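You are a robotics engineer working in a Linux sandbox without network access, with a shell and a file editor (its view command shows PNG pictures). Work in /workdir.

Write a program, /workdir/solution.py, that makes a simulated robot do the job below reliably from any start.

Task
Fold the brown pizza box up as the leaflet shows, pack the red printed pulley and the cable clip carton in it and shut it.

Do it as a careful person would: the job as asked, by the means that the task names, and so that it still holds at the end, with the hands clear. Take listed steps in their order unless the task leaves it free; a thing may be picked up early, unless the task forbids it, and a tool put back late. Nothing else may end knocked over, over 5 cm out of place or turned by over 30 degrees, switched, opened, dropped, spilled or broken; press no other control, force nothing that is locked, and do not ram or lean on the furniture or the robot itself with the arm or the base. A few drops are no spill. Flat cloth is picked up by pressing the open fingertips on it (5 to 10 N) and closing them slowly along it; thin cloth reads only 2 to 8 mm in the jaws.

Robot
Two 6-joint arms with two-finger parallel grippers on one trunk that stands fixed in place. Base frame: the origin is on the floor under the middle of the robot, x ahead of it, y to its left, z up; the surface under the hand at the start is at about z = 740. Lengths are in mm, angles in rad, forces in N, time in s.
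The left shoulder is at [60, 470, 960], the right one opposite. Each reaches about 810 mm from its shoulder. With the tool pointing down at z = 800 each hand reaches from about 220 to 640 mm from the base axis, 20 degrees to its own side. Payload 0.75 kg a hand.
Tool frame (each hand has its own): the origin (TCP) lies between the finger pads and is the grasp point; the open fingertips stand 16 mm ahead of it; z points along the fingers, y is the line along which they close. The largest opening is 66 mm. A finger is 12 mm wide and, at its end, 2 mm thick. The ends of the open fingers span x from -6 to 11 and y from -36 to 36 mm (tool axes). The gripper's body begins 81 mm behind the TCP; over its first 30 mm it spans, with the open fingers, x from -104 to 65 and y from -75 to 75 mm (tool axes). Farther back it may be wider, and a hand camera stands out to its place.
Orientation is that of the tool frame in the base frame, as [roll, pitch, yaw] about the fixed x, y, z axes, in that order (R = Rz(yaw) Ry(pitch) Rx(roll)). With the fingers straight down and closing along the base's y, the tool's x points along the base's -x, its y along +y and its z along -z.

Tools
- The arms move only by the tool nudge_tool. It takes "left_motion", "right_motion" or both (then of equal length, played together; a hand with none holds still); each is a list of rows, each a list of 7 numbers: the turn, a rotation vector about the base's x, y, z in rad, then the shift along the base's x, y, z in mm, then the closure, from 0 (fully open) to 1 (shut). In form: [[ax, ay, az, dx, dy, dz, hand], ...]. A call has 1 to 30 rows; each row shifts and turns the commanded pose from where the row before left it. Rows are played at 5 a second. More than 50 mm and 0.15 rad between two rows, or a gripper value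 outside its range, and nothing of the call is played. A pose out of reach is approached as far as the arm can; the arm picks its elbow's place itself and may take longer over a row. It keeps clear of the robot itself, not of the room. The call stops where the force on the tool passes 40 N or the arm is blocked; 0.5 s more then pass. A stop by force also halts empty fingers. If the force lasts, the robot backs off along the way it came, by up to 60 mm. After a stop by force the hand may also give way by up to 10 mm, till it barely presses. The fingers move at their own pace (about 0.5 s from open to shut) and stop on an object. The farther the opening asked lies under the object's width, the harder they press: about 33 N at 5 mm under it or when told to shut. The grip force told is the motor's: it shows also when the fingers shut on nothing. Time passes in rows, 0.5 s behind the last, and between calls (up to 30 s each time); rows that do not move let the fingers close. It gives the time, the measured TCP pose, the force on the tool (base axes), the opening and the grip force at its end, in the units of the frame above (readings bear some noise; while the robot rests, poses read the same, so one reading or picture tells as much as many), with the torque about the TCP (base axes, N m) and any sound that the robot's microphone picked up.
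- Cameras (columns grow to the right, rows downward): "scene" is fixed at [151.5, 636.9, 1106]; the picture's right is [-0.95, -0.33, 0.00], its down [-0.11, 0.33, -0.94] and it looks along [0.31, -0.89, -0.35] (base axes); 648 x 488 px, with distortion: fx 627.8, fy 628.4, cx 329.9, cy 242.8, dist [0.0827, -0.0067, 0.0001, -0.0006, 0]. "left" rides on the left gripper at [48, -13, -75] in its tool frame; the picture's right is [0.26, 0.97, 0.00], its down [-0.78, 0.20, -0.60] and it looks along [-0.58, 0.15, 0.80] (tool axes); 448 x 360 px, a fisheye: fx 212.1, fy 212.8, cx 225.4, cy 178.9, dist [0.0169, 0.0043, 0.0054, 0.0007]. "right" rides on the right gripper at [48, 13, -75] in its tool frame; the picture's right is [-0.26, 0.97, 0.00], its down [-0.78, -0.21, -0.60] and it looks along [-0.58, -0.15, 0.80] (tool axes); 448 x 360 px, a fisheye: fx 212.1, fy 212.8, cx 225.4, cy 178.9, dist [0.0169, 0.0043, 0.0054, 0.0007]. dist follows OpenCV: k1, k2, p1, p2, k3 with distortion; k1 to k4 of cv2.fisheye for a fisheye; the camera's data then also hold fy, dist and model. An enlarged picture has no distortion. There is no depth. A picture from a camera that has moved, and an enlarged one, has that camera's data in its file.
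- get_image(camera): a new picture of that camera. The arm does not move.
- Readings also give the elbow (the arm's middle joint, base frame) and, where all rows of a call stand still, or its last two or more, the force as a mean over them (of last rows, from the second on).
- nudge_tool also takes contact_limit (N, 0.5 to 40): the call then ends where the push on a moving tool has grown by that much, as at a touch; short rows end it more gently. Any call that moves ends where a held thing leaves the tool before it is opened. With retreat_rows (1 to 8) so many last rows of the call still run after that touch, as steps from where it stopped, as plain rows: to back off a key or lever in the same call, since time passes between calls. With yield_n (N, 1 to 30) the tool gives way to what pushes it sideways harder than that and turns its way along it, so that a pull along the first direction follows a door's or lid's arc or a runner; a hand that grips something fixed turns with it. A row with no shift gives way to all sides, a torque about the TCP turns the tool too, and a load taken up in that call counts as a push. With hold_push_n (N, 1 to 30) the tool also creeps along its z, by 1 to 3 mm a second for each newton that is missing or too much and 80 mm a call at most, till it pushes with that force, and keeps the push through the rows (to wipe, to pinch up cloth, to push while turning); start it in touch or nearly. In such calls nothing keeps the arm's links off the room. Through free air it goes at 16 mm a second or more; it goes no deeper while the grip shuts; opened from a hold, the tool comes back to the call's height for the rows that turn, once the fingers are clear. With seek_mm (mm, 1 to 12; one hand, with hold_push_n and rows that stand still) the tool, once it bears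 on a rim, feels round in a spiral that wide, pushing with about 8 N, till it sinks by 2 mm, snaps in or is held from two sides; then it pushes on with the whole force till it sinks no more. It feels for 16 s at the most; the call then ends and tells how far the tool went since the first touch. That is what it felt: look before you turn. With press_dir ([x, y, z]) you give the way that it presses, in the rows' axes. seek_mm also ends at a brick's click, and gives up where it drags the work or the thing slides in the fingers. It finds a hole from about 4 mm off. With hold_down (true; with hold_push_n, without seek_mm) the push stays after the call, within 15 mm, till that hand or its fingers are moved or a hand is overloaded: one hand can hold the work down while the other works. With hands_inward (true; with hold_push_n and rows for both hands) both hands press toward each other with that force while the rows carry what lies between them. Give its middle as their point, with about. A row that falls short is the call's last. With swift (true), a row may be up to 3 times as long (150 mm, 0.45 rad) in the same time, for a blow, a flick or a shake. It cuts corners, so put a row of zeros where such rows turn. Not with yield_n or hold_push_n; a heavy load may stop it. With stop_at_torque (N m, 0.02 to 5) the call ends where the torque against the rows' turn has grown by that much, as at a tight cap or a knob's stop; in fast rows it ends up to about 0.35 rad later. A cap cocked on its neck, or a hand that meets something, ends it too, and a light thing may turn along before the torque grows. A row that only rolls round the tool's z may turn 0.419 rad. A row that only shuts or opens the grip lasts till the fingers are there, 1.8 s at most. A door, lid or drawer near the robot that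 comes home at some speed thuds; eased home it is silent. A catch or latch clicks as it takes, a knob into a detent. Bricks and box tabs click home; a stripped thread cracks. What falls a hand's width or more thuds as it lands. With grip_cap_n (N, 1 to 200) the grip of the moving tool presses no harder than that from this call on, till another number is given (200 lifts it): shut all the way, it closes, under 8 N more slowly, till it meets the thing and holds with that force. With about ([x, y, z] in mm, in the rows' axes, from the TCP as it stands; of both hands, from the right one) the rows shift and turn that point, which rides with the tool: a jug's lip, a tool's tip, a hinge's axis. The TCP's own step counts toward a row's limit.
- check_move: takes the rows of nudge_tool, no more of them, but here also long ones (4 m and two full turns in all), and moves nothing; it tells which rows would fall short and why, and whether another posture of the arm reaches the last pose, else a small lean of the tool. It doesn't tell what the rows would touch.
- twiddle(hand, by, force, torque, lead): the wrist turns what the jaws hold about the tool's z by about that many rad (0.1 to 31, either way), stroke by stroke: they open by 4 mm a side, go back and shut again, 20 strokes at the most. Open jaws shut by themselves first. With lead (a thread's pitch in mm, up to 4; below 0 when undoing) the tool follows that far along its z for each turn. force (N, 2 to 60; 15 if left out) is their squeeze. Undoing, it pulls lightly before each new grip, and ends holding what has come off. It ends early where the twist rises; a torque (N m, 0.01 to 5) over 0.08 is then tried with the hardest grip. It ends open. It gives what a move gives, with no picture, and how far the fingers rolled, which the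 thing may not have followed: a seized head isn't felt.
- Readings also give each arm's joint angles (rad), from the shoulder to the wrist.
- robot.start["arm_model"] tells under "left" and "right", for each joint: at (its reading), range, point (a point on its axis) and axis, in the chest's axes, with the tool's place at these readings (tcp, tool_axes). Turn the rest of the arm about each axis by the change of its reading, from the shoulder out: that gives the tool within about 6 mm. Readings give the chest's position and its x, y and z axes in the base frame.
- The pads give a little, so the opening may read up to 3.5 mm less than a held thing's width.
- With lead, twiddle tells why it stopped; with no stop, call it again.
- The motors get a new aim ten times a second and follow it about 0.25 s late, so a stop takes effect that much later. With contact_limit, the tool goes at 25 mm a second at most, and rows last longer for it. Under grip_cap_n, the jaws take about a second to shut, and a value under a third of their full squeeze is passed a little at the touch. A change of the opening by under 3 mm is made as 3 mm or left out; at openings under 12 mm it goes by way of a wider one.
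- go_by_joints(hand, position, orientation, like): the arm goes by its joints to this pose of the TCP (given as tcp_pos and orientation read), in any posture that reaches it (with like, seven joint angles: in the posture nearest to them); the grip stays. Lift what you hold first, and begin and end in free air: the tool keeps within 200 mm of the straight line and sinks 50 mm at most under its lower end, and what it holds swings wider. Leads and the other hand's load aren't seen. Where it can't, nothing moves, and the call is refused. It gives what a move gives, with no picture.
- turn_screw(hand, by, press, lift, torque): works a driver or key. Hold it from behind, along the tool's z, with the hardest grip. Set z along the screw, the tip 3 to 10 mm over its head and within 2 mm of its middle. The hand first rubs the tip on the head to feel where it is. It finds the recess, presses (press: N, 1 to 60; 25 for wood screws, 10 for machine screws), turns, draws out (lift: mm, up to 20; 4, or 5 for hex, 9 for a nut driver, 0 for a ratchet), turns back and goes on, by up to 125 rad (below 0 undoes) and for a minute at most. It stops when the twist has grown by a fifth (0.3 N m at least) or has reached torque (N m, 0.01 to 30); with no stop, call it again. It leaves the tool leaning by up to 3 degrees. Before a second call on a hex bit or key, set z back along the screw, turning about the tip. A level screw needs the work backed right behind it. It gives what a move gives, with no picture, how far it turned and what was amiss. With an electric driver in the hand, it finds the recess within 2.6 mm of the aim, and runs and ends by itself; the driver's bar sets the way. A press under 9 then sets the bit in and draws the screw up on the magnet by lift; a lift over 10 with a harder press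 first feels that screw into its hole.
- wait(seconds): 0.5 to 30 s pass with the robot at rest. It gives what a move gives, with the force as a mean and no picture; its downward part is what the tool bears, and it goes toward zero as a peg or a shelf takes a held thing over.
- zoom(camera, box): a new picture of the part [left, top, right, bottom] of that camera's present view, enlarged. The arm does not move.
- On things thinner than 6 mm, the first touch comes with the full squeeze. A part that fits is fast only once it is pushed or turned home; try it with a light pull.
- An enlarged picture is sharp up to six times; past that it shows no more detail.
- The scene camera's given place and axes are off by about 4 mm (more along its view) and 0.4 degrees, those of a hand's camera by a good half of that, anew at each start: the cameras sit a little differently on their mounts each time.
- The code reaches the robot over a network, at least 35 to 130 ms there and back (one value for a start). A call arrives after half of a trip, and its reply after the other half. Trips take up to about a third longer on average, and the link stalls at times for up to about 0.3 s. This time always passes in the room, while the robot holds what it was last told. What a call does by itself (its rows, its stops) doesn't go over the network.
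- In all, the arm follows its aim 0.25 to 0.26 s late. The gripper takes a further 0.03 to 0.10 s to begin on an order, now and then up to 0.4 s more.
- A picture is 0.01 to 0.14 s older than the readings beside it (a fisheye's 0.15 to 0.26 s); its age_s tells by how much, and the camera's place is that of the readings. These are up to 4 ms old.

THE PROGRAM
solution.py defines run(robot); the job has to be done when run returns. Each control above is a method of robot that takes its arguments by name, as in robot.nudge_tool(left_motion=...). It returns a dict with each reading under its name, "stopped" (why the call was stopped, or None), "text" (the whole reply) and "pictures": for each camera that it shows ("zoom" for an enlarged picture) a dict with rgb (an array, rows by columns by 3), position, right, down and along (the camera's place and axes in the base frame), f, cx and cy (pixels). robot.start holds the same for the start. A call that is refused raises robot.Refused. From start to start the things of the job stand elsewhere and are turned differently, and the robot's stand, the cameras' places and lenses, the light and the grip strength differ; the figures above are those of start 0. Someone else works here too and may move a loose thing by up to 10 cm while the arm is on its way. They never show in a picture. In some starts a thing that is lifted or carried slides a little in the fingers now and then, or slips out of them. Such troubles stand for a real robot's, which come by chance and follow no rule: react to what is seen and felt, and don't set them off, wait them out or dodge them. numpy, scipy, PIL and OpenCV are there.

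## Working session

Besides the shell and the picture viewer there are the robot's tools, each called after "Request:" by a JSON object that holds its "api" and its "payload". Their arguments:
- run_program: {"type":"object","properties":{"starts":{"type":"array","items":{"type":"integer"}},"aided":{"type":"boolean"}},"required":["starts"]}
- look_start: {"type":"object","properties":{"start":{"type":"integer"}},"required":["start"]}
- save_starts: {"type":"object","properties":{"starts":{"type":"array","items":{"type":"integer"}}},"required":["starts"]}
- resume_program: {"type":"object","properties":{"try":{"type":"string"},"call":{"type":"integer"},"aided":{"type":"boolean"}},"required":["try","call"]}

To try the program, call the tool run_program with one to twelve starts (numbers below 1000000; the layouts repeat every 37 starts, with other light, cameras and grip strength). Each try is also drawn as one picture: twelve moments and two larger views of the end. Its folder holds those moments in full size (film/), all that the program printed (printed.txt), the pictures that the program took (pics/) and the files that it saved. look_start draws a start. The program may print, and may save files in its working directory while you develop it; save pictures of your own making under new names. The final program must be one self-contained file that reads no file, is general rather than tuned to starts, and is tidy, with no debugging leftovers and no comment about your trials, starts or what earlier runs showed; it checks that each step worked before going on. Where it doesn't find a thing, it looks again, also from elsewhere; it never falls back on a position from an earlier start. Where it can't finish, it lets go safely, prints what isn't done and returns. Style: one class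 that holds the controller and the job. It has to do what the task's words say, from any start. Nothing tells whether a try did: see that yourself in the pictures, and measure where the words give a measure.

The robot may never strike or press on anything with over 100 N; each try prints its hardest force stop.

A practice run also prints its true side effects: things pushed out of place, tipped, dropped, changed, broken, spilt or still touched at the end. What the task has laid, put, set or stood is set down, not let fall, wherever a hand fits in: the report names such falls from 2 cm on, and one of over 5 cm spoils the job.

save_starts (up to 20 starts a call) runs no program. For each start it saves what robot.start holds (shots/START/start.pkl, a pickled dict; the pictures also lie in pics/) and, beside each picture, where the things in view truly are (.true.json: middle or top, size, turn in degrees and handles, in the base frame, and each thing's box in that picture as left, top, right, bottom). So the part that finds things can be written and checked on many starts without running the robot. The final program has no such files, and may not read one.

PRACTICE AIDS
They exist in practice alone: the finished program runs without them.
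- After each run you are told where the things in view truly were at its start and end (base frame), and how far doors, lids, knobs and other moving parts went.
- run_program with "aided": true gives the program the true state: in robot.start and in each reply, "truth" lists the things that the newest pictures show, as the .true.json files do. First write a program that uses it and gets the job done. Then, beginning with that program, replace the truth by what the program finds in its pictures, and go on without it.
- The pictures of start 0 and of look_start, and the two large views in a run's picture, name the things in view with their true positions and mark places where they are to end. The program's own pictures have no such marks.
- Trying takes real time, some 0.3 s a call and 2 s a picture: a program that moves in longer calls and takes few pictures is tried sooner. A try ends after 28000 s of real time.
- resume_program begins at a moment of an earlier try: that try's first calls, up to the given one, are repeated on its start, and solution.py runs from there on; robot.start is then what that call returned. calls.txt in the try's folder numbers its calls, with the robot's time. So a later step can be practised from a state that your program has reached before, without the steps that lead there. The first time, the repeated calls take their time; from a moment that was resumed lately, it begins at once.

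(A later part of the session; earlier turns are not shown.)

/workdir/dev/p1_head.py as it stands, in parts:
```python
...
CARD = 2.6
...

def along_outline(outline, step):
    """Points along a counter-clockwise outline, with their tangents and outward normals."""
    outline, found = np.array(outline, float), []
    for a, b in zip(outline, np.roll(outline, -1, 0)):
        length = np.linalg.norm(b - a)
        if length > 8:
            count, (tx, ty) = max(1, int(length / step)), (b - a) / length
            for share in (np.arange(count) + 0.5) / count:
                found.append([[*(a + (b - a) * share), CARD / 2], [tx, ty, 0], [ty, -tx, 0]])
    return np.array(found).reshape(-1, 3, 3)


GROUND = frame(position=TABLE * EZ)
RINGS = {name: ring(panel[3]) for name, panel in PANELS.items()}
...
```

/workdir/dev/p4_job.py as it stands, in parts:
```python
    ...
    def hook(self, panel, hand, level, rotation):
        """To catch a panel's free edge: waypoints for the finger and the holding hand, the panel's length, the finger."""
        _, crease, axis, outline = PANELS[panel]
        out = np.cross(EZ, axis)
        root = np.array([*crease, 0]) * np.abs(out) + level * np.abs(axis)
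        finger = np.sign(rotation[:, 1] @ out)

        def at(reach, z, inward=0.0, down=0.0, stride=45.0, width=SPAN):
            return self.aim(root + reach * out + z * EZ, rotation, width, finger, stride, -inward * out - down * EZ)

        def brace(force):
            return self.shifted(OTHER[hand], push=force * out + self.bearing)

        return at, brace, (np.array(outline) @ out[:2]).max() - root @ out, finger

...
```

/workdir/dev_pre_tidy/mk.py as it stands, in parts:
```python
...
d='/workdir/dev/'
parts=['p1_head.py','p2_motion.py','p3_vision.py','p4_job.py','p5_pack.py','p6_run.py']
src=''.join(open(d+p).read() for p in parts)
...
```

```bash
cd /workdir/dev; cat p6_run.py
```

```text
    # ------------------------------------------------------------------ the steps

    def survey(self, yaws):
        """Look the table over from high up with both hands, from one place after another, and find the box."""
        for aside in (0, 80, -80):
            with suppress(Trouble):
                if self.angle("back") > 20:
                    for hand in HANDS:
                        self.park(hand, 450 + aside / 2, 230, 260, 0)
                else:
                    y = aside + (self.state[1] if self.room else 20)
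                    self.move({"left": [self.aim((380, y + 150, 230), attitude(-90, 0, 5), SPAN, base=GROUND)],
                               "right": [self.aim((380, y - 170, 230), attitude(0, 0, -15), SPAN, base=GROUND)]},
                              free=True)
                views = [self.picture(hand) for hand in HANDS]
                self.judge(views, [{}, *self.doubts], yaws)
                return views
        raise Trouble("the box is nowhere to be seen")

    def find_blank(self):
        self.room = self.measure_room(self.survey(range(-180, 180, 20)))

    def inspect(self):
        """Measure the box's place from close by."""
        if self.locked:
            self.move({"left": [self.aim((-45, 75, 140), attitude(0, -5, 0), SPAN)],
                       "right": [self.aim((440, -300, 200), attitude(0, 0, -30), SPAN, base=GROUND)]}, free=True)
        else:
            self.move({"left": [self.aim((0, 90, 140), attitude(-90, 0, 10), SPAN)],
                       "right": [self.aim((0, -130, 140), attitude(-90, 0, -20), SPAN)]}, free=True)
        self.loosen(slice(0, 3), [8, 8, 3])
        self.look("left", 28)
        if not self.locked:
            self.look("right")

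    def bring(self, place):
        """Move the box to about this x, y and yaw, unless it stands there."""
        for slack in (1, 1, 1.3, 1.6, 2):
            if np.abs((self.state[:3] - place) / (8, 12, 5)).max() < slack:
                return
            if self.locked:
                if slack == 1:
                    self.inspect()
                self.slide_box(np.array(place, float))
            else:
                flat = self.angle("far wall") < 20
                levels = {"left": 100 if flat else 20, "right": -130}
                self.drag(np.array(place, float), {
                    hand: (np.clip(350 - carry(self.box_frame(), (0, level, 0))[0], -55, 55) * flat, level)
                    for hand, level in levels.items()})
            self.inspect()
        raise Trouble("the box can't be brought into place")

    def wall_place(self, side="near"):
        """Where the walls are folded: the far one close to the robot, clear of the things beyond it."""
        return 356 if side == "far" else max(388, self.room.near + 156), max(55, self.room.right + 365), -5

    def lid_place(self, side="near"):
        """Where the wings, the flap and the back wall are folded, so that both hands reach the lid."""
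        return 360 if side == "far" else max(380, self.room.near + 148), max(150, self.room.right + 400), 0

    def fold_up(self, panel, hand, level, rotation, peak, dwell, holder, view_from):
        """Fold a flat panel up while the other hand holds the card down, and see that it stands."""
        if self.angle(panel) > 0.42 * peak:
            return
        self.doubts = [{panel: angle} for angle in (0.6 * peak if dwell else 0.47 * peak, 0.25 * peak, 4)]
        self.hold(OTHER[hand], *holder)
        if self.angle(panel) < 15:
            self.crack(panel, hand, level, rotation)
        self.bend(panel, hand, level, rotation, peak, dwell)
        self.move({hand: [view_from]}, free=True)
        self.judge([self.picture(hand)], self.doubts)
        if self.angle(panel) < 0.38 * peak:
            raise Trouble(f"the {panel} does not stand")
        self.let_go(OTHER[hand])

    def fold_wall(self, side):
        self.bring(self.wall_place(side))
        rotation, peak = (attitude(-85, 5, 30), 140) if side == "far" else (attitude(-95, -5, 15), 135)
        level, sign = np.clip(107 - self.state[1], 0, 52), SIDES[side]
        holder = (-15 * sign, level - 6), attitude(-90, 0, -37)
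        view_from = self.aim((95 * sign, level + 25, 130), attitude(-90, 0, 15), SPAN)
        self.fold_up(side + " wall", "left", level, rotation, peak, 12, holder, view_from)

    def fold_ears(self, end, hand, rotation, peak, dwell, least, view_from):
        """Sweep both ears of one end inward till they stay past the least angle."""
        ears = [f"{side} {end} ear" for side in SIDES]
        for _ in range(3):
            self.move({hand: [view_from]}, free=True)
            view = self.look(hand)
            short = [ear for ear in ears if self.read_crease(view, ear, -16, 120) < least]
            if not short:
                return
            for ear in short:
                self.sweep_ear(ear, hand, rotation, peak, dwell)
        raise Trouble(f"the {end} ears don't stay in")

    def fold_back_ears(self):
        self.bring(self.wall_place())
        view_from = self.aim((0, -135, 110), attitude(-90, 0, -25), SPAN)
        self.move({"right": [view_from]}, free=True)
        self.hold("left", (0, 10), attitude(-90, 0, 30))
        self.fold_ears("back", "right", attitude(-90, 0, -25), 135, 4, 60, view_from)
        self.let_go("left")

    def fold_front_ears(self):
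        self.bring(self.wall_place())
        self.hold_near_wall()
        view_from = self.aim((0, 120, 125), attitude(-90, 0, 20), SPAN)
        self.fold_ears("front", "left", attitude(-90, 0, 27), 135, 4, 65, view_from)

    def fold_front(self):
        """Raise the front wall and bend its top over; both spring half way back."""
        def at(angles, force=0.0, stride=45.0):
            return self.on_inner((-44, 178), angles, lean, 24, 1, force, stride)

        self.hold_near_wall()
        self.doubts = [{"front": front, "rim": rim, "inner": 2} for front, rim in ((50, 48), (48, 5), (10, 5))]
        lean, (x, y, yaw) = attitude(0, 0, 33), self.state[:3]
        self.move({"left": [self.aim((0, 150, 130), attitude(0, 0, 25), SPAN)]}, free=True)
        self.raise_front((x, min(y, self.room.left - 218), yaw))
        self.move({"left": [at((90, rim, inner), force, 4) for rim, inner, force
                            in ((25, 10, 7), (40, 10, 6), (55, 8, 5), (70, 8, 4), (85, 8, 3))]})
        self.dwell(3)
        easing = [at((front, rim, 0)) for front, rim in ((90, 70), (80, 50), (60, 40), (45, 35))]
        away = [self.aim((-44, 150, 110), lean, 24, 1), self.aim((0, 150, 115), attitude(0, 0, 20), 60, -1)]
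        self.move({"left": easing + away}, free=True)
        self.loosen(slice(0, 3), [4, 4, 2])
        self.judge([self.picture("left")], self.doubts)
        if min(self.angle("front"), self.angle("rim")) < 28:
            raise Trouble("the front wall does not stand")

    def roll_inner_wall(self):
        """Bring the front wall upright again and roll the inner wall down into the box with one finger."""
        def at(angles, lean, width=60, force=0.0, stride=45.0):
            return self.on_inner((0, 176), angles, attitude(0, 0, lean), width, -1, force, stride)

        front, rim, inner = (self.angle(panel) for panel in ("front", "rim", "inner"))
        self.move({"left": [raised(at((front - 8, rim - 5, inner), 20), z) for z in (30, 0)]}, free=True)
        track = [at((front + (90 - front) * share, rim + (88 - rim) * share, inner + 5 * share), 20 - 17 * share,
                    force=4 * share, stride=6) for share in (0.3, 0.6, 0.8, 1)]
        for angle, force in ((15, 7), (25, 8), (40, 6), (55, 5), (66, 4)):
            y = carry(self.folded(front=90, rim=92, inner=angle)["inner"], (0, 176, 0))[1]
            if angle > inner:
                track += [at((90, 92, angle), 0, min(60, 91 - y), force, 4)] * 2
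        self.move({"left": track})

    def pinch_inner_wall(self):
        """Pinch the double wall, rocking the hand to ease the tabs over the floor, and push them into their slots."""
        def at(z, width=0.0, lean=0.0, **options):
            return self.aim((0, 83.2, z), attitude(0, 0, lean), width, **options)

        for width in (50, 26, 26):
            self.move({"left": [at(12, width, -3)] * 3 + [at(12, 0, lean) for lean in (1, 5, 5, -3, 5, -3, 5, 0)]})
            if self.opening("left") < 13:
                break
        if self.opening("left") < 13 and not self.clicks:
            self.move({"left": [at(12)] * 3}, grip_cap_n=8)
            self.move({"left": [at(z, stride=2, push=-push * EZ) for z, push in ((8, 6), (6, 10), (6, 10))]})
        self.move({"left": [at(12, width) for width in (14, 14, 30, 30)] + [at(75, 30)]}, grip_cap_n=200)

    def press_rim(self):
        """Bear on top of the double wall, harder and harder, till its tabs click."""
        self.move({"left": [self.aim((0, 80, z), attitude(-90, 0, 8)) for z in (80, 62)]}, free=True)
        self.touch_down("left", 53, 10)
        for force in (15, 20, 25, 30):
            if not self.clicks and self.force("left")[2] < 27:
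                self.move({"left": [self.shifted("left", push=-force * EZ)] * 3})
        self.let_go("left")

    def lock_front(self):
        """Roll the inner wall down into the box and press its tabs into their slots."""
        locked = {"front": 89.5, "rim": 83, "inner": 96.5}
        self.hold_near_wall()
        if self.angle("front") < 78:
            self.clicks, self.doubts = 0, [{"front": 51, "rim": 48, "inner": max(12, self.angle("inner"))}]
            self.roll_inner_wall()
        else:
            self.move({"left": [self.aim((0, 83.2, z), attitude(0), 50) for z in (100, 60)]}, free=True)
        self.doubts = [locked, {"front": 51, "rim": 55, "inner": 45}]
        self.pinch_inner_wall()
        self.move({"left": [self.aim((0, 110, 130), attitude(0, 0, 15), SPAN)]}, free=True)
        if self.judge([self.picture("left")], self.doubts):
            raise Trouble("the double wall has sprung open")
        if not self.clicks:
            self.press_rim()
        if not self.clicks:
            raise Trouble("the tabs have not clicked")
        self.expect(locked | {f"{side} {part}": 89.5 for side in SIDES for part in ("wall", "front ear")}, 0.7)
        self.locked = True
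        self.move({"right": [self.on_wall(z, width) for z, width in ((22, 0), (22, 30), (22, 30), (90, 30))]})

    def fold_wing(self, side):
        self.bring(self.lid_place(side))
        view_from = self.aim((0, -265, 130), attitude(-90, 0, -20), SPAN)
        self.move({"left": [self.aim((0, -120, 130), attitude(-90, 0, 25))], "right": [view_from]}, free=True)
        rotation = attitude(-95, 5, -28) if side == "far" else attitude(-85, -5, -22)
        holder = (-15 * SIDES[side], -203), attitude(-90, 0, 35)
        self.fold_up(side + " wing", "right", -248, rotation, 165, 8, holder, view_from)

    def fold_flap(self):
        self.bring(self.lid_place())
        view_from = self.aim((-10, -335, 120), attitude(-60, -5, -25), SPAN)
        self.move({"right": [view_from]}, free=True)
        self.fold_up("flap", "right", -15, attitude(-5, -28, -5), 112, 0, ((20, -202), attitude(-65, 0, 32)), view_from)

    def fold_back(self):
        """Set the back ears square, so that they leave room for the back wall, and raise that wall."""
        self.bring(self.lid_place())
        view_from = self.aim((0, -190, 120), attitude(-90, 0, -35), SPAN)
        self.move({"left": [self.aim((0, -100, 130), attitude(-45, 0, 25)),
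                            self.aim((0, 25, 110), attitude(0, 0, 27))]}, free=True)
        self.hold("left", (0, 25), attitude(0, 0, 27))
        self.fold_ears("back", "right", attitude(-90, 0, -35), 155, 8, 86, view_from)
        self.move({"right": [self.aim((0, -250, 130), attitude(-45, 0, -35), SPAN),
                             self.aim((0, -340, 100), attitude(0, 0, -33), 30)]}, free=True)
        self.read_crease(self.look("right"), "flap", 20, 90)
        self.doubts = [{"back": back, "lid": lid} for back, lid in ((44, 16), (20, 5), (10, 45))]
        self.raise_back()
        self.let_go("left")
        self.judge([self.picture(hand) for hand in HANDS], self.doubts)
        if self.angle("back") < 28:
            raise Trouble("the back wall does not stand")

    def pack(self, name):
        """Fetch a thing with the nearer hand and set it down in the box, whose lid is turned toward the robot."""
        self.bring((max(340, self.room.near + 110), 0, -90))
        for _ in range(6):
            place = self.search(name)
            hand = "left" if place[1] > 0 else "right"
            if self.in_box(place):
                place = self.draw(name, hand, place, carry(self.box_frame(), (0, max(0, ITEMS[name].slot), 0))[:2])
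            elif np.linalg.norm(self.to_shoulder(hand, place)) > 575 or place[0] < 500:
                place = self.draw(name, hand, place, np.array([512, OUTWARD[hand] * max(140, abs(place[1]))]))
            if place is not None and self.put_in(name, hand, place):
                return
        raise Trouble(f"the {name} can't be taken")

    def bring_lid_over(self):
        """The right hand pushes the lid over while the left holds the box; then they change roles."""
        def on_lid(back, lid, reach=80, force=0.0, off=0.0):
            return self.on_lid(back, lid, reach, attitude(0, 0, -60), force=force, along=-force / 2, off=off)

        steep, (back, lid, flap) = attitude(0, 0, 50), (self.angle(panel) for panel in ("back", "lid", "flap"))
        self.move({"left": [self.aim((0, 80, z), steep) for z in (90, 62)]}, free=True)
        self.touch_down("left", 52, 12)
        for track in ([on_lid(back, lid, reach, off=off) for reach, off in ((190, 60), (110, 40), (80, 10))],
                      [on_lid(up, max(over, lid), force=2)
                       for up, over in ((55, 18), (65, 22), (75, 26), (85, 30), (90, 35))],
                      [on_lid(90, over, force=2) for over in (max(42, lid), max(50, lid), 56)]):
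            self.move({"right": track}, free=True)
        self.move({"left": [self.shifted("left"), self.aim((0, 125, 70), steep),
                            self.aim((0, 125, 165), attitude(0, 0, 25), SPAN)]}, free=True)
        self.expect({"back": 90, "lid": 56}, 3)
        self.expect({"flap": flap}, 6)
        self.loosen(slice(0, 3), [2, 6, 1])
        self.look("left")
        lid, flap = self.angle("back") + self.angle("lid") - 89, self.angle("flap")
        self.move({"left": [raised(self.astride(lid, flap, off=4), z) for z in (25, 8)]}, free=True)
        self.move({"left": [self.astride(over, flap, off=4) for over in np.linspace(lid, max(lid + 4, 64), 3)]},
                  free=True)
        self.move({"right": [on_lid(90, 56, off=15), self.aim((0, -100, 90), attitude(0, 0, -55)),
                             self.aim((0, -108, 46), attitude(0, 0, -45))]}, free=True)
        self.move({"right": [self.on_back(1, stride=6)]})

    def tuck_flap(self):
        """Bend the flap well in, then lower the lid till the flap's edge is behind the front wall."""
        def play(stages, spare):
            for lid, flap, reach, force in stages:
                force = np.clip(force - spare, 0, 5)
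                self.press_on({"left": [self.astride(lid, flap, reach, force)], "right": [self.on_back(1 + force)]})
                if self.opening("left") > self.arms["left"].width + 7:
                    raise Trouble("a finger has slid off the flap")
                spare += self.lag("left") @ self.folded(back=89, lid=lid)["lid"][:3, 1] / 6
            return spare

        spare = play([(64, 70, 27, 1), (64, 83, 27, 2), (64, 95, 27, 3), (64, 106, 27, 3.5)], 0)
        for more in (0, 6, 12):
            play([(65, 113 + more, 27, 3.5), (70.5, 113 + more, 27, 3.5), (75.5, 112 + more, 26, 3.5),
                  (79.5, 107 + more, 25, 3)], spare)
            if self.lag("left")[2] < 5:
                return
        raise Trouble("the flap does not go in")

    def shut_lid(self):
        """Bring the lid over with its wings and its flap inside, press it home and see that it stays."""
        behind = attitude(0, 0, -45)
        if self.angle("back") + self.angle("lid") < 150:
            self.bring((380, 60, 0))
            self.move({"left": [self.aim((0, 90, 130), attitude(0, 0, 25), SPAN)],
                       "right": [self.aim((-40, -290, 150), behind, SPAN)]}, free=True)
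            self.loosen([CREASE["back"], CREASE["lid"]], [3, 3])
            self.look("left")
            self.doubts = [{"back": back, "lid": lid, "flap": flap}
                           for back, lid, flap in ((88, 92, 88), (88, 84, 85), (51, 35, 68), (51, 52, 55))]
            self.bring_lid_over()
            self.tuck_flap()
            for stage in ((80, 40, 35), (82, 20, 43), (84, 0, 40)):
                self.press_on({"left": [self.on_top(*stage)], "right": [self.on_back(2)]})
        else:
            self.move({"left": [raised(self.on_top(84, 0, 30, 0), z) for z in (60, 0)]}, free=True)
        self.press_on({"left": [self.on_top(87, 0, 30, 2)]})
        self.move({"left": [self.on_top(90, 0, 30, 2.5)] * 3})
        height = self.tip("left", -1)[2]
        self.dwell(6)
        self.move({"left": [self.shifted("left", 8 * EZ, stride=4), self.shifted("left", 60 * EZ),
                            self.aim((0, 170, 200), attitude(0, 0, 25), SPAN)],
                   "right": [self.shifted("right", (0, -25, 5)), self.aim((0, -230, 120), behind, SPAN)]}, free=True)
        self.loosen(slice(0, 3), [4, 6, 2])
        if self.judge([self.picture(hand) for hand in HANDS], self.doubts) > 1 or height > 58:
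            raise Trouble("the lid is not shut")

    # ------------------------------------------------------------------ the whole job

    def withdraw(self):
        """Stop pushing, let go, and draw each hand back along its own axis."""
        with suppress(Trouble):
            self.move({hand: [self.shifted(hand)] * 2 for hand in HANDS})
        for hand in reversed(HANDS):
            with suppress(Trouble):
                self.move({hand: [self.shifted(hand, width=min(SPAN, self.opening(hand) + 14))] * 3}, grip_cap_n=200)
            for _ in range(5):
                if self.tip(hand)[2] < 160:
                    with suppress(Trouble):
                        backward = -self.box_frame()[:3, :3].T @ self.pose(hand)[:3, 2]
                        self.move({hand: [self.shifted(hand, 50 * backward, stride=17)]})

    def attempt(self, what, step, *arguments):
        """Do a step; after a trouble, clear the hands, find the box anew and try again. Tells whether it is done."""
        self.doubts = []
        for tries in range(TRIES):
            try:
                if tries and self.room:
                    self.survey(self.state[2] + np.arange(-40, 41, 20))
                step(*arguments)
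                return True
            except Trouble as trouble:
                print(f"Trouble in trying to {what}: {trouble}")
                self.withdraw()
        return False

    def steps(self):
        return [("find the blank", self.find_blank),
                *((f"fold the {side} wall up", self.fold_wall, side) for side in ("far", "near")),
                ("fold the back ears in", self.fold_back_ears),
                ("fold the front ears in", self.fold_front_ears),
                ("fold the front wall up", self.fold_front),
                ("lock the inner wall's tabs", self.lock_front),
                *((f"fold the {side} wing in", self.fold_wing, side) for side in ("far", "near")),
                ("fold the flap in", self.fold_flap),
                ("fold the back wall up", self.fold_back),
                *((f"pack the {name}", self.pack, name) for name in ITEMS),
                ("shut the lid", self.shut_lid)]

    def work(self):
        for hand in HANDS:
            self.fit_fingers(self.prepared(hand, self.reading["pictures"][hand]))
        steps = self.steps()
        for index, step in enumerate(steps):
            if not self.attempt(*step):
                print("Not done:", ", ".join(what for what, *_ in steps[index:]))
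                return
        print("The box is folded, packed and shut.")


def run(robot):
    Job(robot).work()
```

```bash
cd /workdir/dev; cat p3_vision.py
```

```text
    # ------------------------------------------------------------------ seeing

    def start_estimate(self):
        self.state = np.zeros(47)
        hand = [0.006, 0.008, 0.008, 0.025, 0.025, 0.06] + [2.5] * 3 + [0.004] * 3
        self.spread = np.diag(np.array([1, 1, 1] + [0.05] * 14 + hand + hand + [1] * 6, float) ** 2)

    def joint_offsets(self, hand):
        return self.state[OFFSETS[hand]]

    def box_frame(self, state=None):
        x, y, yaw = (self.state if state is None else state)[:3]
        return frame(turn(EZ, yaw), (x, y, TABLE))

    def angle(self, panel):
        return self.state[CREASE[panel]]

    def loosen(self, indices, sigmas):
        """Admit that these numbers of the estimate may have changed."""
        indices = np.arange(len(self.state))[indices]
        self.spread[indices, indices] += np.square(sigmas)

    def expect(self, angles, sigma):
        """Take creases to stand at about these angles from now on."""
        for panel, angle in angles.items():
            index = CREASE[panel]
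            self.spread[index], self.spread[:, index] = 0, 0
            self.state[index], self.spread[index, index] = angle, sigma ** 2

    def folded(self, state=None, **angles):
        """For each panel, the transform from the flat blank to its place in the box frame."""
        state, poses = self.state if state is None else state, {"floor": np.eye(4)}
        for name, index in CREASE.items():
            parent, crease, axis, _ = PANELS[name]
            rotation, point = turn(axis, angles.get(name, state[index])), np.array([*crease, CARD / 2])
            poses[name] = poses[parent] @ frame(rotation, point - rotation @ point)
        return poses

    def picture(self, hand):
        """A picture of a hand's camera, with what the fits need of it. Pictures lag, so the arms settle first."""
        if not self.settled:
            self.dwell(0.5)
        shot = self.robot.get_image(camera=hand)["pictures"][hand]
        return self.without_edging(self.prepared(hand, shot))

    def prepared(self, hand, shot):
        """A shot with its brownness, its brightness, the part that the fingers leave free, and the arm's pose."""
        rgb = shot["rgb"].astype(np.float32) + 4
        bright = rgb.max(2)
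        dark = (cv2.GaussianBlur(bright, (0, 0), 1) < 0.36 * np.percentile(bright, 80)).astype(np.uint8)
        dark = cv2.dilate(cv2.morphologyEx(dark, cv2.MORPH_OPEN, np.ones((5, 5))), np.ones((5, 5)))
        axes = Rotation.from_matrix(np.column_stack([shot["right"], shot["down"], shot["along"]])).as_matrix()
        tool = self.read_pose(hand)
        return SimpleNamespace(
            hand=hand, lens=shot, rgb=rgb, tool=tool, mount=np.linalg.inv(tool) @ frame(axes, shot["position"]),
            jacobian=self.forward(hand, self.read_joints(hand))[1], width=self.opening(hand),
            brown=cv2.GaussianBlur(np.log(rgb[..., 0] / rgb[..., 2]), (0, 0), 0.8),
            light=cv2.GaussianBlur(np.log(rgb.mean(2)), (0, 0), 0.6), usable=(1 - dark).astype(np.float32))

    def without_edging(self, view):
        """Blank out the orange edging between this table and the next, which looks much like card."""
        if self.room:
            edge = np.linspace((160, self.room.left - 4, TABLE), (850, self.room.left - 4, TABLE), 40)
            pixels = project(view.lens, carry(np.linalg.inv(self.camera(view)), [np.r_[edge, edge[::-1] + 32 * EY]]))
            view.usable *= 1 - cv2.dilate(painted(view.usable.shape, pixels), np.ones((3, 3)))
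        return view

    def camera(self, view, state=None):
        """The camera's true pose in the base frame."""
        state = self.state if state is None else state
        tool = nudged(view.tool, view.jacobian @ state[OFFSETS[view.hand]] + state[PLAY])
        return tool @ nudged(view.mount, state[MOUNT[view.hand]])

    def box_to_camera(self, view, state=None):
        return np.linalg.inv(self.camera(view, state)) @ self.box_frame(state)

    def in_camera(self, view, names, points, state):
        """Points of the flat blank, each on its named panel, in the camera's axes."""
        to_camera, placed = self.box_to_camera(view, state), np.empty_like(points)
        for name, pose in self.folded(state).items():
            placed[names == name] = carry(to_camera @ pose, points[names == name])
        return placed

    def rings(self, state=None, heights=(0, CARD)):
        """The outlines of the panels' faces in the box frame."""
        return np.array([carry(pose, np.c_[RINGS[name], np.full(len(RINGS[name]), height)])
                         for name, pose in self.folded(state).items() for height in heights])

    def box_mask(self, view, state=None):
        """Where the box shows in the picture, by the estimate."""
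        pixels = project(view.lens, carry(self.box_to_camera(view, state), self.rings(state)))
        return painted(view.brown.shape, pixels).astype(np.float32)

    def silhouette(self, view, state):
        """Points of the box's outline against its background: panel, point of the blank, pixel, normal."""
        names = np.concatenate([[name] * len(edges) for name, edges in EDGES.items()])
        points, tangents, outward = np.concatenate(list(EDGES.values())).transpose(1, 0, 2)

        def pixels_of(places):
            return project(view.lens, self.in_camera(view, names, places, state))

        pixels = pixels_of(points)
        normals = (pixels_of(points + tangents) - pixels)[:, ::-1] * (1, -1)
        long_enough = np.linalg.norm(normals, axis=1) > 0.15
        normals /= np.linalg.norm(normals, axis=1)[:, None] + 1e-9
        mask = self.box_mask(view, state)
        normals *= np.where(sample(mask, (pixels + 5 * normals)[None])[0]
                            > sample(mask, (pixels - 5 * normals)[None])[0], -1, 1)[:, None]
        outer_face = np.sign(((pixels_of(points + EZ) - pixels) * normals).sum(1))
        points = points + np.outer(outer_face, EZ) * CARD / 2
        pixels = pixels_of(points)
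        across = pixels[:, None] + normals[:, None] * np.array([-3, 2, 4])[:, None]
        inside, beside, beyond = sample(mask, across).T
        visible = sample(view.usable, across).min(1) > 0.99
        keep = (inside > 0.5) & (beside < 0.1) & (beyond < 0.1) & long_enough & visible
        return names[keep], points[keep], pixels[keep], normals[keep]

    def fit(self, view, reaches, measure):
        """Refine the estimate on edges that measure(state, reach) finds; returns the share that fits."""
        self.spread[PLAY], self.spread[:, PLAY], self.state[PLAY] = 0, 0, 0
        self.loosen(PLAY, [0.5] * 3 + [0.003] * 3)
        prior, state, knowledge = self.state, self.state.copy(), np.linalg.inv(self.spread)
        steps = np.r_[[0.05] * 17, [1e-4] * 6 + [0.05] * 3 + [1e-4] * 3 + [1e-4] * 6 + [0.05] * 3 + [1e-4] * 3,
                      [0.05] * 3 + [1e-4] * 3]
        active = np.r_[:17, OFFSETS[view.hand], MOUNT[view.hand], PLAY]
        for reach in reaches:
            residuals, expected = measure(state, reach)
            misfit = residuals(state)
            if len(misfit) < 12:
                return 0.0
            slopes = np.zeros((len(misfit), len(state)))
            for index in active:
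                slopes[:, index] = (residuals(state + np.eye(len(state))[index] * steps[index]) - misfit) / steps[index]
            change = np.zeros(len(state))
            for _ in range(5):
                weights = 1 / (1 + ((misfit + slopes @ change) / (reach / 5)) ** 2) / max(1.0, reach / 4) ** 2
                normal = knowledge + slopes.T @ (slopes * weights[:, None])
                change = -np.linalg.solve(normal, slopes.T @ (weights * misfit) + knowledge @ (state - prior))
            state = state + change
        share = np.sum(np.abs(residuals(state)) < 1.2) / expected
        if share > GOOD_FIT:
            self.state, self.spread = state, np.linalg.inv(normal)
        return share

    def fit_box(self, view, reach=12):
        """Fit the box's outline to the picture's edges, seeking them up to this many pixels away."""
        def measure(state, reach):
            names, points, pixels, normals = self.silhouette(view, state)
            if not len(names):
                return lambda _: np.zeros(0), 1
            offsets, clear = strongest_step(view.brown, view.usable, pixels, normals, reach, 0.09, 1.0)
            edges = pixels + normals * offsets[:, None]
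            return (lambda trial: ((project(view.lens, self.in_camera(view, names, points, trial)) - edges)
                                   * normals).sum(1)[clear]), len(names)

        self.loosen(OFFSETS[view.hand], [0.001, 0.0015, 0.0015, 0.004, 0.004, 0.006])
        return self.fit(view, [r for r in (28, 20, 12, 8, 5, 3) if r <= reach], measure)

    def gauge(self, view, panel, angles):
        """Of these angles, the one at which a panel's free edges lie on the picture's edges, and how well they do."""
        _, crease, axis, _ = PANELS[panel]
        edges = EDGES[panel][np.abs((EDGES[panel][:, 0, :2] - crease) @ np.cross(EZ, axis)[:2]) > 8]
        to_camera, scores = self.box_to_camera(view), []
        for angle in angles:
            pose = to_camera @ self.folded(**{panel: angle})[panel]
            pixels, ahead = project(view.lens, carry(pose, [edges[:, 0], edges[:, 0] + edges[:, 1]]))
            normals = (ahead - pixels)[:, ::-1] * (1, -1)
            lengths = np.linalg.norm(normals, axis=1)
            line = pixels[:, None] + (normals / (lengths[:, None] + 1e-9))[:, None] * np.arange(-4, 4.1)[:, None]
            light, brown = sample(view.light, line), sample(view.brown, line)
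            step = np.maximum(np.abs(light[:, 3:] - light[:, :-3]) / 0.25, np.abs(brown[:, 3:] - brown[:, :-3]) / 0.2)
            clear = np.clip(step * (1 - (np.arange(6) - 2.5) ** 2 / 25), 0, 1).max(1)
            scores.append(np.sum((clear - 0.45) * np.minimum(lengths, 1.5) * (sample(view.usable, line).min(1) > 0.99)))
        scores = np.array(scores) / len(edges)
        best = scores.argmax()
        weights = (np.abs(angles - angles[best]) < 10) * np.clip(scores - 0.8 * scores[best], 0, None)
        weights[best] += 1e-9
        return np.average(angles, weights=weights), scores[best]

    def fit_fingers(self, view):
        """Find the camera's place on its mount from the outline of the open fingers."""
        back, lines = np.arange(2, 34, 2.0), []
        for sign in (-1, 1):
            half, middle = view.width / 2, (4, sign * (view.width / 2 + 4), -4)
            for x, y, z in ((9 + 0.21 * back, half + 1.2 + 0.46 * back, 16 - back),
                            (-1 - 0.385 * back, half + 0.083 * back, 16 - back),
                            (np.arange(1.0, 8), np.full(7, half), np.full(7, 16))):
                line = np.c_[x, sign * y, z]
                lines.append(np.stack([line, line + (line[1] - line[0]), np.tile(middle, (len(line), 1))]))
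        lines = np.concatenate(lines, 1)

        def pixels_of(points, state):
            return project(view.lens, carry(np.linalg.inv(nudged(view.mount, state[MOUNT[view.hand]])), points))

        def measure(state, reach):
            pixels, ahead, inside = pixels_of(lines, state)
            normals = (ahead - pixels)[:, ::-1] * (1, -1)
            normals *= (np.sign(((pixels - inside) * normals).sum(1)) / np.linalg.norm(normals, axis=1))[:, None]
            level = cv2.GaussianBlur(view.rgb.mean(2), (0, 0), 0.6) / np.percentile(view.rgb.mean(2), 80)
            offsets, clear = strongest_step(-level, np.ones_like(level), pixels, normals, reach, 0.15)
            edges = pixels + normals * offsets[:, None]
            return (lambda trial: ((pixels_of(lines[0], trial) - edges) * normals).sum(1)[clear]), len(pixels)

        return self.fit(view, (12, 8, 5, 3), measure)

    def from_above(self, view, image, height, low, high, cell):
        """An image laid out on a level plane: rows run along the base's x, columns along its y."""
        x, y = np.meshgrid(np.arange(low[0], high[0], cell), np.arange(low[1], high[1], cell), indexing="ij")
        plane = np.stack([x, y, np.full(x.shape, TABLE + height)], -1)
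        return sample(image, project(view.lens, carry(np.linalg.inv(self.camera(view)), plane)))

    def table_tint(self, view):
        """How brown the bare table looks in a picture."""
        brown, seen = (self.from_above(view, image, 0, (260, -250), (640, 250), 5)
                       for image in (view.brown, view.usable))
        return np.percentile(brown[seen > 0.99], 15) if (seen > 0.99).any() else np.median(view.brown)

    def coverage(self, views):
        """A function that tells how well the box, folded as estimated, covers what looks like card from a place."""
        rings, laid_out = self.rings(heights=(0,))[:, ::2], []
        for view in views:
            tint = view.brown - self.table_tint(view)
            evidence = np.clip((tint - 0.2) / 0.1, -1, 1) * view.usable * np.where(tint > 1, -1, 1)
            laid_out.append((view.lens, np.linalg.inv(self.camera(view)), np.ascontiguousarray(evidence[::4, ::4])))
        card = sum(evidence.clip(0).sum() for _, _, evidence in laid_out) + 1

        def score(place):
            box = self.box_frame(place)
            return sum(evidence[painted(evidence.shape, project(lens, carry(to_camera @ box, rings)) / 4) > 0].sum()
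                       for lens, to_camera, evidence in laid_out) / card

        return score

    def find_box(self, views, yaws):
        """Search the table for the box at about these yaws, and let the estimate start from the best place."""
        covered = self.coverage(views)

        def score(place):
            return covered(place) if min(yaws) - 15 < place[2] < max(yaws) + 15 else -np.inf

        grid = sorted(product(range(260, 541, 40), range(-200, 281, 40), yaws), key=score)
        self.state[:3] = max((climb(score, place, np.ones(3), (16, 8, 4, 2)) for place in grid[-6:]), key=score)
        self.loosen(slice(0, 3), [40, 40, 10])

    def measure_room(self, views):
        """Where the table's orange edging runs near the robot and to the left, and the caddy stands to the right."""
        low, high, orange, teal = np.array([150, -600]), np.array([620, 560]), 0, 0
        for view in views:
            red, green, blue = np.log(view.rgb).transpose(2, 0, 1)
            edging = (view.brown - self.table_tint(view) > 0.6) & (red - green < 0.6)
            caddy = (green - red > 0.5) & (green - blue > -0.3)
            orange = np.maximum(orange, self.from_above(view, edging * view.usable, 0, low, high, 2))
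            teal = np.maximum(teal, self.from_above(view, caddy * view.usable, 0, low, high, 2))
        x, y = np.arange(low[0], high[0], 2), np.arange(low[1], high[1], 2)
        near = x[((orange[:, abs(y) < 350] > 0.5).sum(1) > 12) & (x < 320)]
        left = y[((orange[x > 320] > 0.5).sum(0) > 12) & (y > 100)]
        right = y[((teal > 0.5).sum(0) > 12) & (y < -150)]
        return SimpleNamespace(near=near.max(initial=200), left=left.min(initial=450), right=right.max(initial=-500))

    def look(self, hand, reach=12):
        """Take a picture and bring the estimate up to date with it."""
        view = self.picture(hand)
        self.loosen(slice(0, 3), [2, 2, 0.7])
        if self.fit_box(view, reach) <= GOOD_FIT:
            raise Trouble("the box does not look as expected")
        return view

    def judge(self, views, guesses, yaws=()):
        """Adopt the guess of crease angles that fits the pictures best and return its index. With yaws, search anew."""
        before, outcomes = (self.state, self.spread), []
        for guess in guesses:
            self.state, self.spread = before[0].copy(), before[1].copy()
            self.expect(guess, 8)
            self.loosen(slice(0, 3), [3, 3, 1.5])
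            if len(yaws):
                self.find_box(views, yaws)
            shares = [self.fit_box(view, 28 if len(yaws) else 20) for view in views]
            strayed = max((abs(self.angle(panel) - angle) for panel, angle in guess.items()), default=0)
            merit = np.mean(shares) + 2 * self.coverage(views)(self.state[:3]) - (strayed / 50) ** 2
            outcomes.append((max(shares) > GOOD_FIT, merit, self.state, self.spread))
        best = max(range(len(outcomes)), key=lambda index: outcomes[index][:2])
        if not outcomes[best][0]:
            self.state, self.spread = before
            raise Trouble("the box does not look as expected")
        self.state, self.spread = outcomes[best][2:]
        return best

    def read_crease(self, view, panel, low, high):
        """A crease's angle, measured anew if the picture shows the panel's edges clearly."""
        angle, clarity = self.gauge(view, panel, np.arange(low, high, 2.0))
        if clarity > 0.22:
            self.expect({panel: angle}, 3)
        return self.angle(panel)

    def item_evidence(self, view, item):
        """Where a picture shows a thing's colour (1) or another one (-1), and where it shows card."""
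        balanced = view.rgb / np.median(view.rgb[view.rgb[..., 2] >= np.percentile(view.rgb[..., 2], 85)], 0)
        tint = np.log(balanced[..., item.channel] / np.delete(balanced, item.channel, 2).max(2))
        glare = np.interp(balanced[..., item.channel], [0.85, 1.0], [1.0, 2.0])
        colour = np.clip((cv2.GaussianBlur(tint * glare, (0, 0), 0.7) - item.levels[0]) / np.ptp(item.levels), 0, 1)
        colour = colour * (balanced.max(2) > 0.2)
        card = (np.log(balanced[..., 0] / balanced[..., 2]) > 0.22) * view.usable
        return (colour - (1 - colour) * view.usable).astype(np.float32), card

    def match_item(self, view, item, top, middle, images):
        """Fit a thing with its top at this height to the evidence near a place: the fit's quality and place."""
        corner, eye = middle - 90, self.camera(view)[:3, 3]
        colour, card, light = (self.from_above(view, image, top, corner, corner + 179.5, 1) for image in images)
        colour = cv2.morphologyEx(colour, cv2.MORPH_CLOSE, np.ones((5, 5)))
        lettering = np.clip(cv2.morphologyEx(light, cv2.MORPH_BLACKHAT, np.ones((7, 7))), 0, 0.2) * (colour < -0.9)
        label = 2 * lettering - 0.3 * card

        def drawn(outline, place, depth=0.0):
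            points = np.array(outline) @ turn(EZ, place[2])[:2, :2].T + place[:2]
            points = points + (eye[:2] - points) * depth / (eye[2] - TABLE - top + depth)
            return np.round((points - corner)[:, ::-1] * 16).astype(np.int32)

        def masks_at(place):
            mask = np.zeros(colour.shape, np.uint8)
            body = cv2.convexHull(np.r_[drawn(item.outline, place), drawn(item.outline, place, ITEM_HEIGHT)])
            cv2.fillConvexPoly(mask, body, 1, shift=4)
            if item.label:
                cv2.fillConvexPoly(mask, drawn(item.label, place), 2, shift=4)
            return mask == 1, mask == 2

        def score(place):
            coloured, white = masks_at(place)
            return colour[coloured].sum() + label[white].sum()

        starts, steps = [np.r_[middle, 0]], np.array([1, 1, 1.5 if item.label else 0])
        if item.label:
            starts = [np.r_[middle - turn(EZ, yaw)[:2, 0] * 7, yaw] for yaw in range(0, 360, 30)]
        place = max((climb(score, start, steps, (8, 4)) for start in starts), key=score)
        place = climb(score, place, steps, (2, 1, 0.5))
        mask = masks_at(place)[0]
        around = (cv2.dilate(mask.astype(np.uint8), np.ones((25, 25))) > 0) & ~mask
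        return np.clip(colour[mask], 0, 1).sum() / (mask.sum() + ((colour[around] + 1) / 2).sum()), place

    def find_item(self, view, name, floor=0.0):
        """The best match for a thing to pack in this picture: its quality, and x, y and yaw in the base frame."""
        item, top, low = ITEMS[name], floor + ITEM_HEIGHT, np.array([200, -420])
        colour, card = self.item_evidence(view, item)
        spots = self.from_above(view, colour, top, low, (780, self.room.left), 2) > 0.2
        _, _, stats, middles = cv2.connectedComponentsWithStats(spots.astype(np.uint8))
        matches = [self.match_item(view, item, top, middle, (colour, card, view.light))
                   for area, middle in zip(stats[1:, cv2.CC_STAT_AREA] * 4, middles[1:, ::-1] * 2 + low)
                   if 300 < area < 7000]
        return max([(0.0, None), *matches], key=lambda match: match[0])
```

```bash
cd /workdir/dev; python3 - <<'E'
s=open('p4_job.py').read()
old='''"""To catch a panel's free edge: waypoints for the finger and the holding hand, the panel's length, the finger."""'''
new='''"""To catch a panel's free edge: makers of waypoints for both hands, the panel's length, the finger used."""'''
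assert old in s
open('p4_job.py','w').write(s.replace(old,new))
E
awk 'length>120 {print FILENAME": "FNR": "length}' p[1-6]_*.py
cat p1_head.py p2_motion.py p3_vision.py p4_job.py p5_pack.py p6_run.py > /tmp/final.py
python3 - <<'E'
import ast,re,collections
src=open('/tmp/final.py').read()
t=ast.parse(src)
names=collections.Counter()
for n in ast.walk(t):
    if isinstance(n,ast.Name) and isinstance(n.ctx,ast.Load): names[n.id]+=1
    if isinstance(n,ast.Attribute): names[n.attr]+=1
# top-level and methods
for n in ast.walk(t):
    if isinstance(n,(ast.FunctionDef,ast.ClassDef)) and names[n.name]==0: print('unused def',n.name)
    if isinstance(n,(ast.Import,ast.ImportFrom)):
        for a in n.names:
            if names[(a.asname or a.name)]==0: print('unused import',a.name)
for n in t.body:
    if isinstance(n,ast.Assign):
        for x in ast.walk(n):
            if isinstance(x,ast.Name) and isinstance(x.ctx,ast.Store) and names[x.id]==0: print('unused const',x.id)
# locals & args per function
for f in ast.walk(t):
    if isinstance(f,ast.FunctionDef):
        loads={n.id for n in ast.walk(f) if isinstance(n,ast.Name) and isinstance(n.ctx,ast.Load)}
        stores={n.id for n in ast.walk(f) if isinstance(n,ast.Name) and isinstance(n.ctx,ast.Store)}|{a.arg for a in f.args.args}
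        u=[s for s in stores-loads if s not in('_','self')]
        if u: print(f.name,u)
# undefined
import builtins
glob={n.name for n in t.body if isinstance(n,(ast.FunctionDef,ast.ClassDef))}
for n in t.body:
    if isinstance(n,(ast.Import,ast.ImportFrom)): glob|={a.asname or a.name for a in n.names}
    elif not isinstance(n,(ast.FunctionDef,ast.ClassDef)): glob|={x.id for x in ast.walk(n) if isinstance(x,ast.Name) and isinstance(x.ctx,ast.Store)}
def check(f,outer):
    loc=set(outer)|{a.arg for a in f.args.args+f.args.kwonlyargs}
    for a in (f.args.vararg,f.args.kwarg):
        if a: loc.add(a.arg)
    for n in ast.walk(f):
        if isinstance(n,ast.Name) and isinstance(n.ctx,ast.Store): loc.add(n.id)
        if isinstance(n,ast.FunctionDef): loc.add(n.name); loc|={a.arg for a in n.args.args}
        if isinstance(n,ast.Lambda): loc|={a.arg for a in n.args.args}
        if isinstance(n,ast.ExceptHandler) and n.name: loc.add(n.name)
    for n in ast.walk(f):
        if isinstance(n,ast.Name) and isinstance(n.ctx,ast.Load) and n.id not in loc and not hasattr(builtins,n.id): print('undefined',f.name,n.id)
methods=set()
for n in t.body:
    if isinstance(n,ast.FunctionDef): check(n,glob)
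    if isinstance(n,ast.ClassDef):
        for m in n.body:
            if isinstance(m,ast.FunctionDef): check(m,glob); methods.add(m.name)
attrs={n.attr for n in ast.walk(t) if isinstance(n,ast.Attribute) and isinstance(n.value,ast.Name) and n.value.id=='self' and isinstance(n.ctx,ast.Store)}
used={n.attr for n in ast.walk(t) if isinstance(n,ast.Attribute) and isinstance(n.value,ast.Name) and n.value.id=='self' and isinstance(n.ctx,ast.Load)}
print('missing attrs',used-attrs-methods,' unused attrs',attrs-used)
print(re.findall(r'truth|open\(|pickle|environ|imwrite',src))
E
python3 dry.py | tail -3; rm -rf /workdir/dev_final1; mkdir /workdir/dev_final1; cp p[1-6]_*.py /workdir/dev_final1/; cp /tmp/final.py /workdir/solution.py; wc /workdir/solution.py
```

```text
unused def run
unused def __init__
silhouette ['outward']
undefined raise_front options
undefined pinch_inner_wall options
missing attrs set()  unused attrs set()
[]
(424, -28, 40) calls 327 time 528 9b6b0178
(387, 10, 13) calls 327 time 527 852f2f81
(387, 10, 13) calls 327 time 519 c40e37e3
 1443  9475 80635 /workdir/solution.py
```

```bash
cd /workdir/dev; grep -n "EDGES\|along_outline\|outward" p[1-6]_*.py; python3 reg.py > /tmp/r0.txt; python3 dry.py > /tmp/d0.txt
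python3 - <<'E'
s=open('p1_head.py').read()
old=s[s.index('def along_outline'):s.index('GROUND = frame')]
new='''def along_outline(outline, step):
    """Points along an outline, each with its tangent."""
    outline, found = np.array(outline, float), []
    for a, b in zip(outline, np.roll(outline, -1, 0)):
        length = np.linalg.norm(b - a)
        if length > 8:
            count = max(1, int(length / step))
            for share in (np.arange(count) + 0.5) / count:
                found.append([[*(a + (b - a) * share), CARD / 2], [*(b - a) / length, 0]])
    return np.array(found).reshape(-1, 2, 3)


'''
open('p1_head.py','w').write(s.replace(old,new))
s=open('p3_vision.py').read()
s=s.replace("points, tangents, outward = np.concatenate","points, tangents = np.concatenate")
open('p3_vision.py','w').write(s)
E
python3 reg.py > /tmp/r1.txt; python3 dry.py > /tmp/d1.txt; cmp /tmp/r0.txt /tmp/r1.txt && cmp /tmp/d0.txt /tmp/d1.txt && echo SAME; tail -3 /tmp/r1.txt
cat p1_head.py p2_motion.py p3_vision.py p4_job.py p5_pack.py p6_run.py > /workdir/solution.py; cp p[1-6]_*.py /workdir/dev_final1/; python3 -c "import sys; sys.path.insert(0,'/workdir'); import solution; print(solution.run)"
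```

```text
p1_head.py:197:def along_outline(outline, step):
p1_head.py:198:    """Points along a counter-clockwise outline, with their tangents and outward normals."""
p1_head.py:211:EDGES = {name: along_outline(panel[3], 6) for name, panel in PANELS.items()}
p3_vision.py:97:        names = np.concatenate([[name] * len(edges) for name, edges in EDGES.items()])
p3_vision.py:98:        points, tangents, outward = np.concatenate(list(EDGES.values())).transpose(1, 0, 2)
p3_vision.py:163:        edges = EDGES[panel][np.abs((EDGES[panel][:, 0, :2] - crease) @ np.cross(EZ, axis)[:2]) > 8]
SAME
076_start74 d2219603
076_start79 134316a3
<function run at 0x7f413457b060>
```

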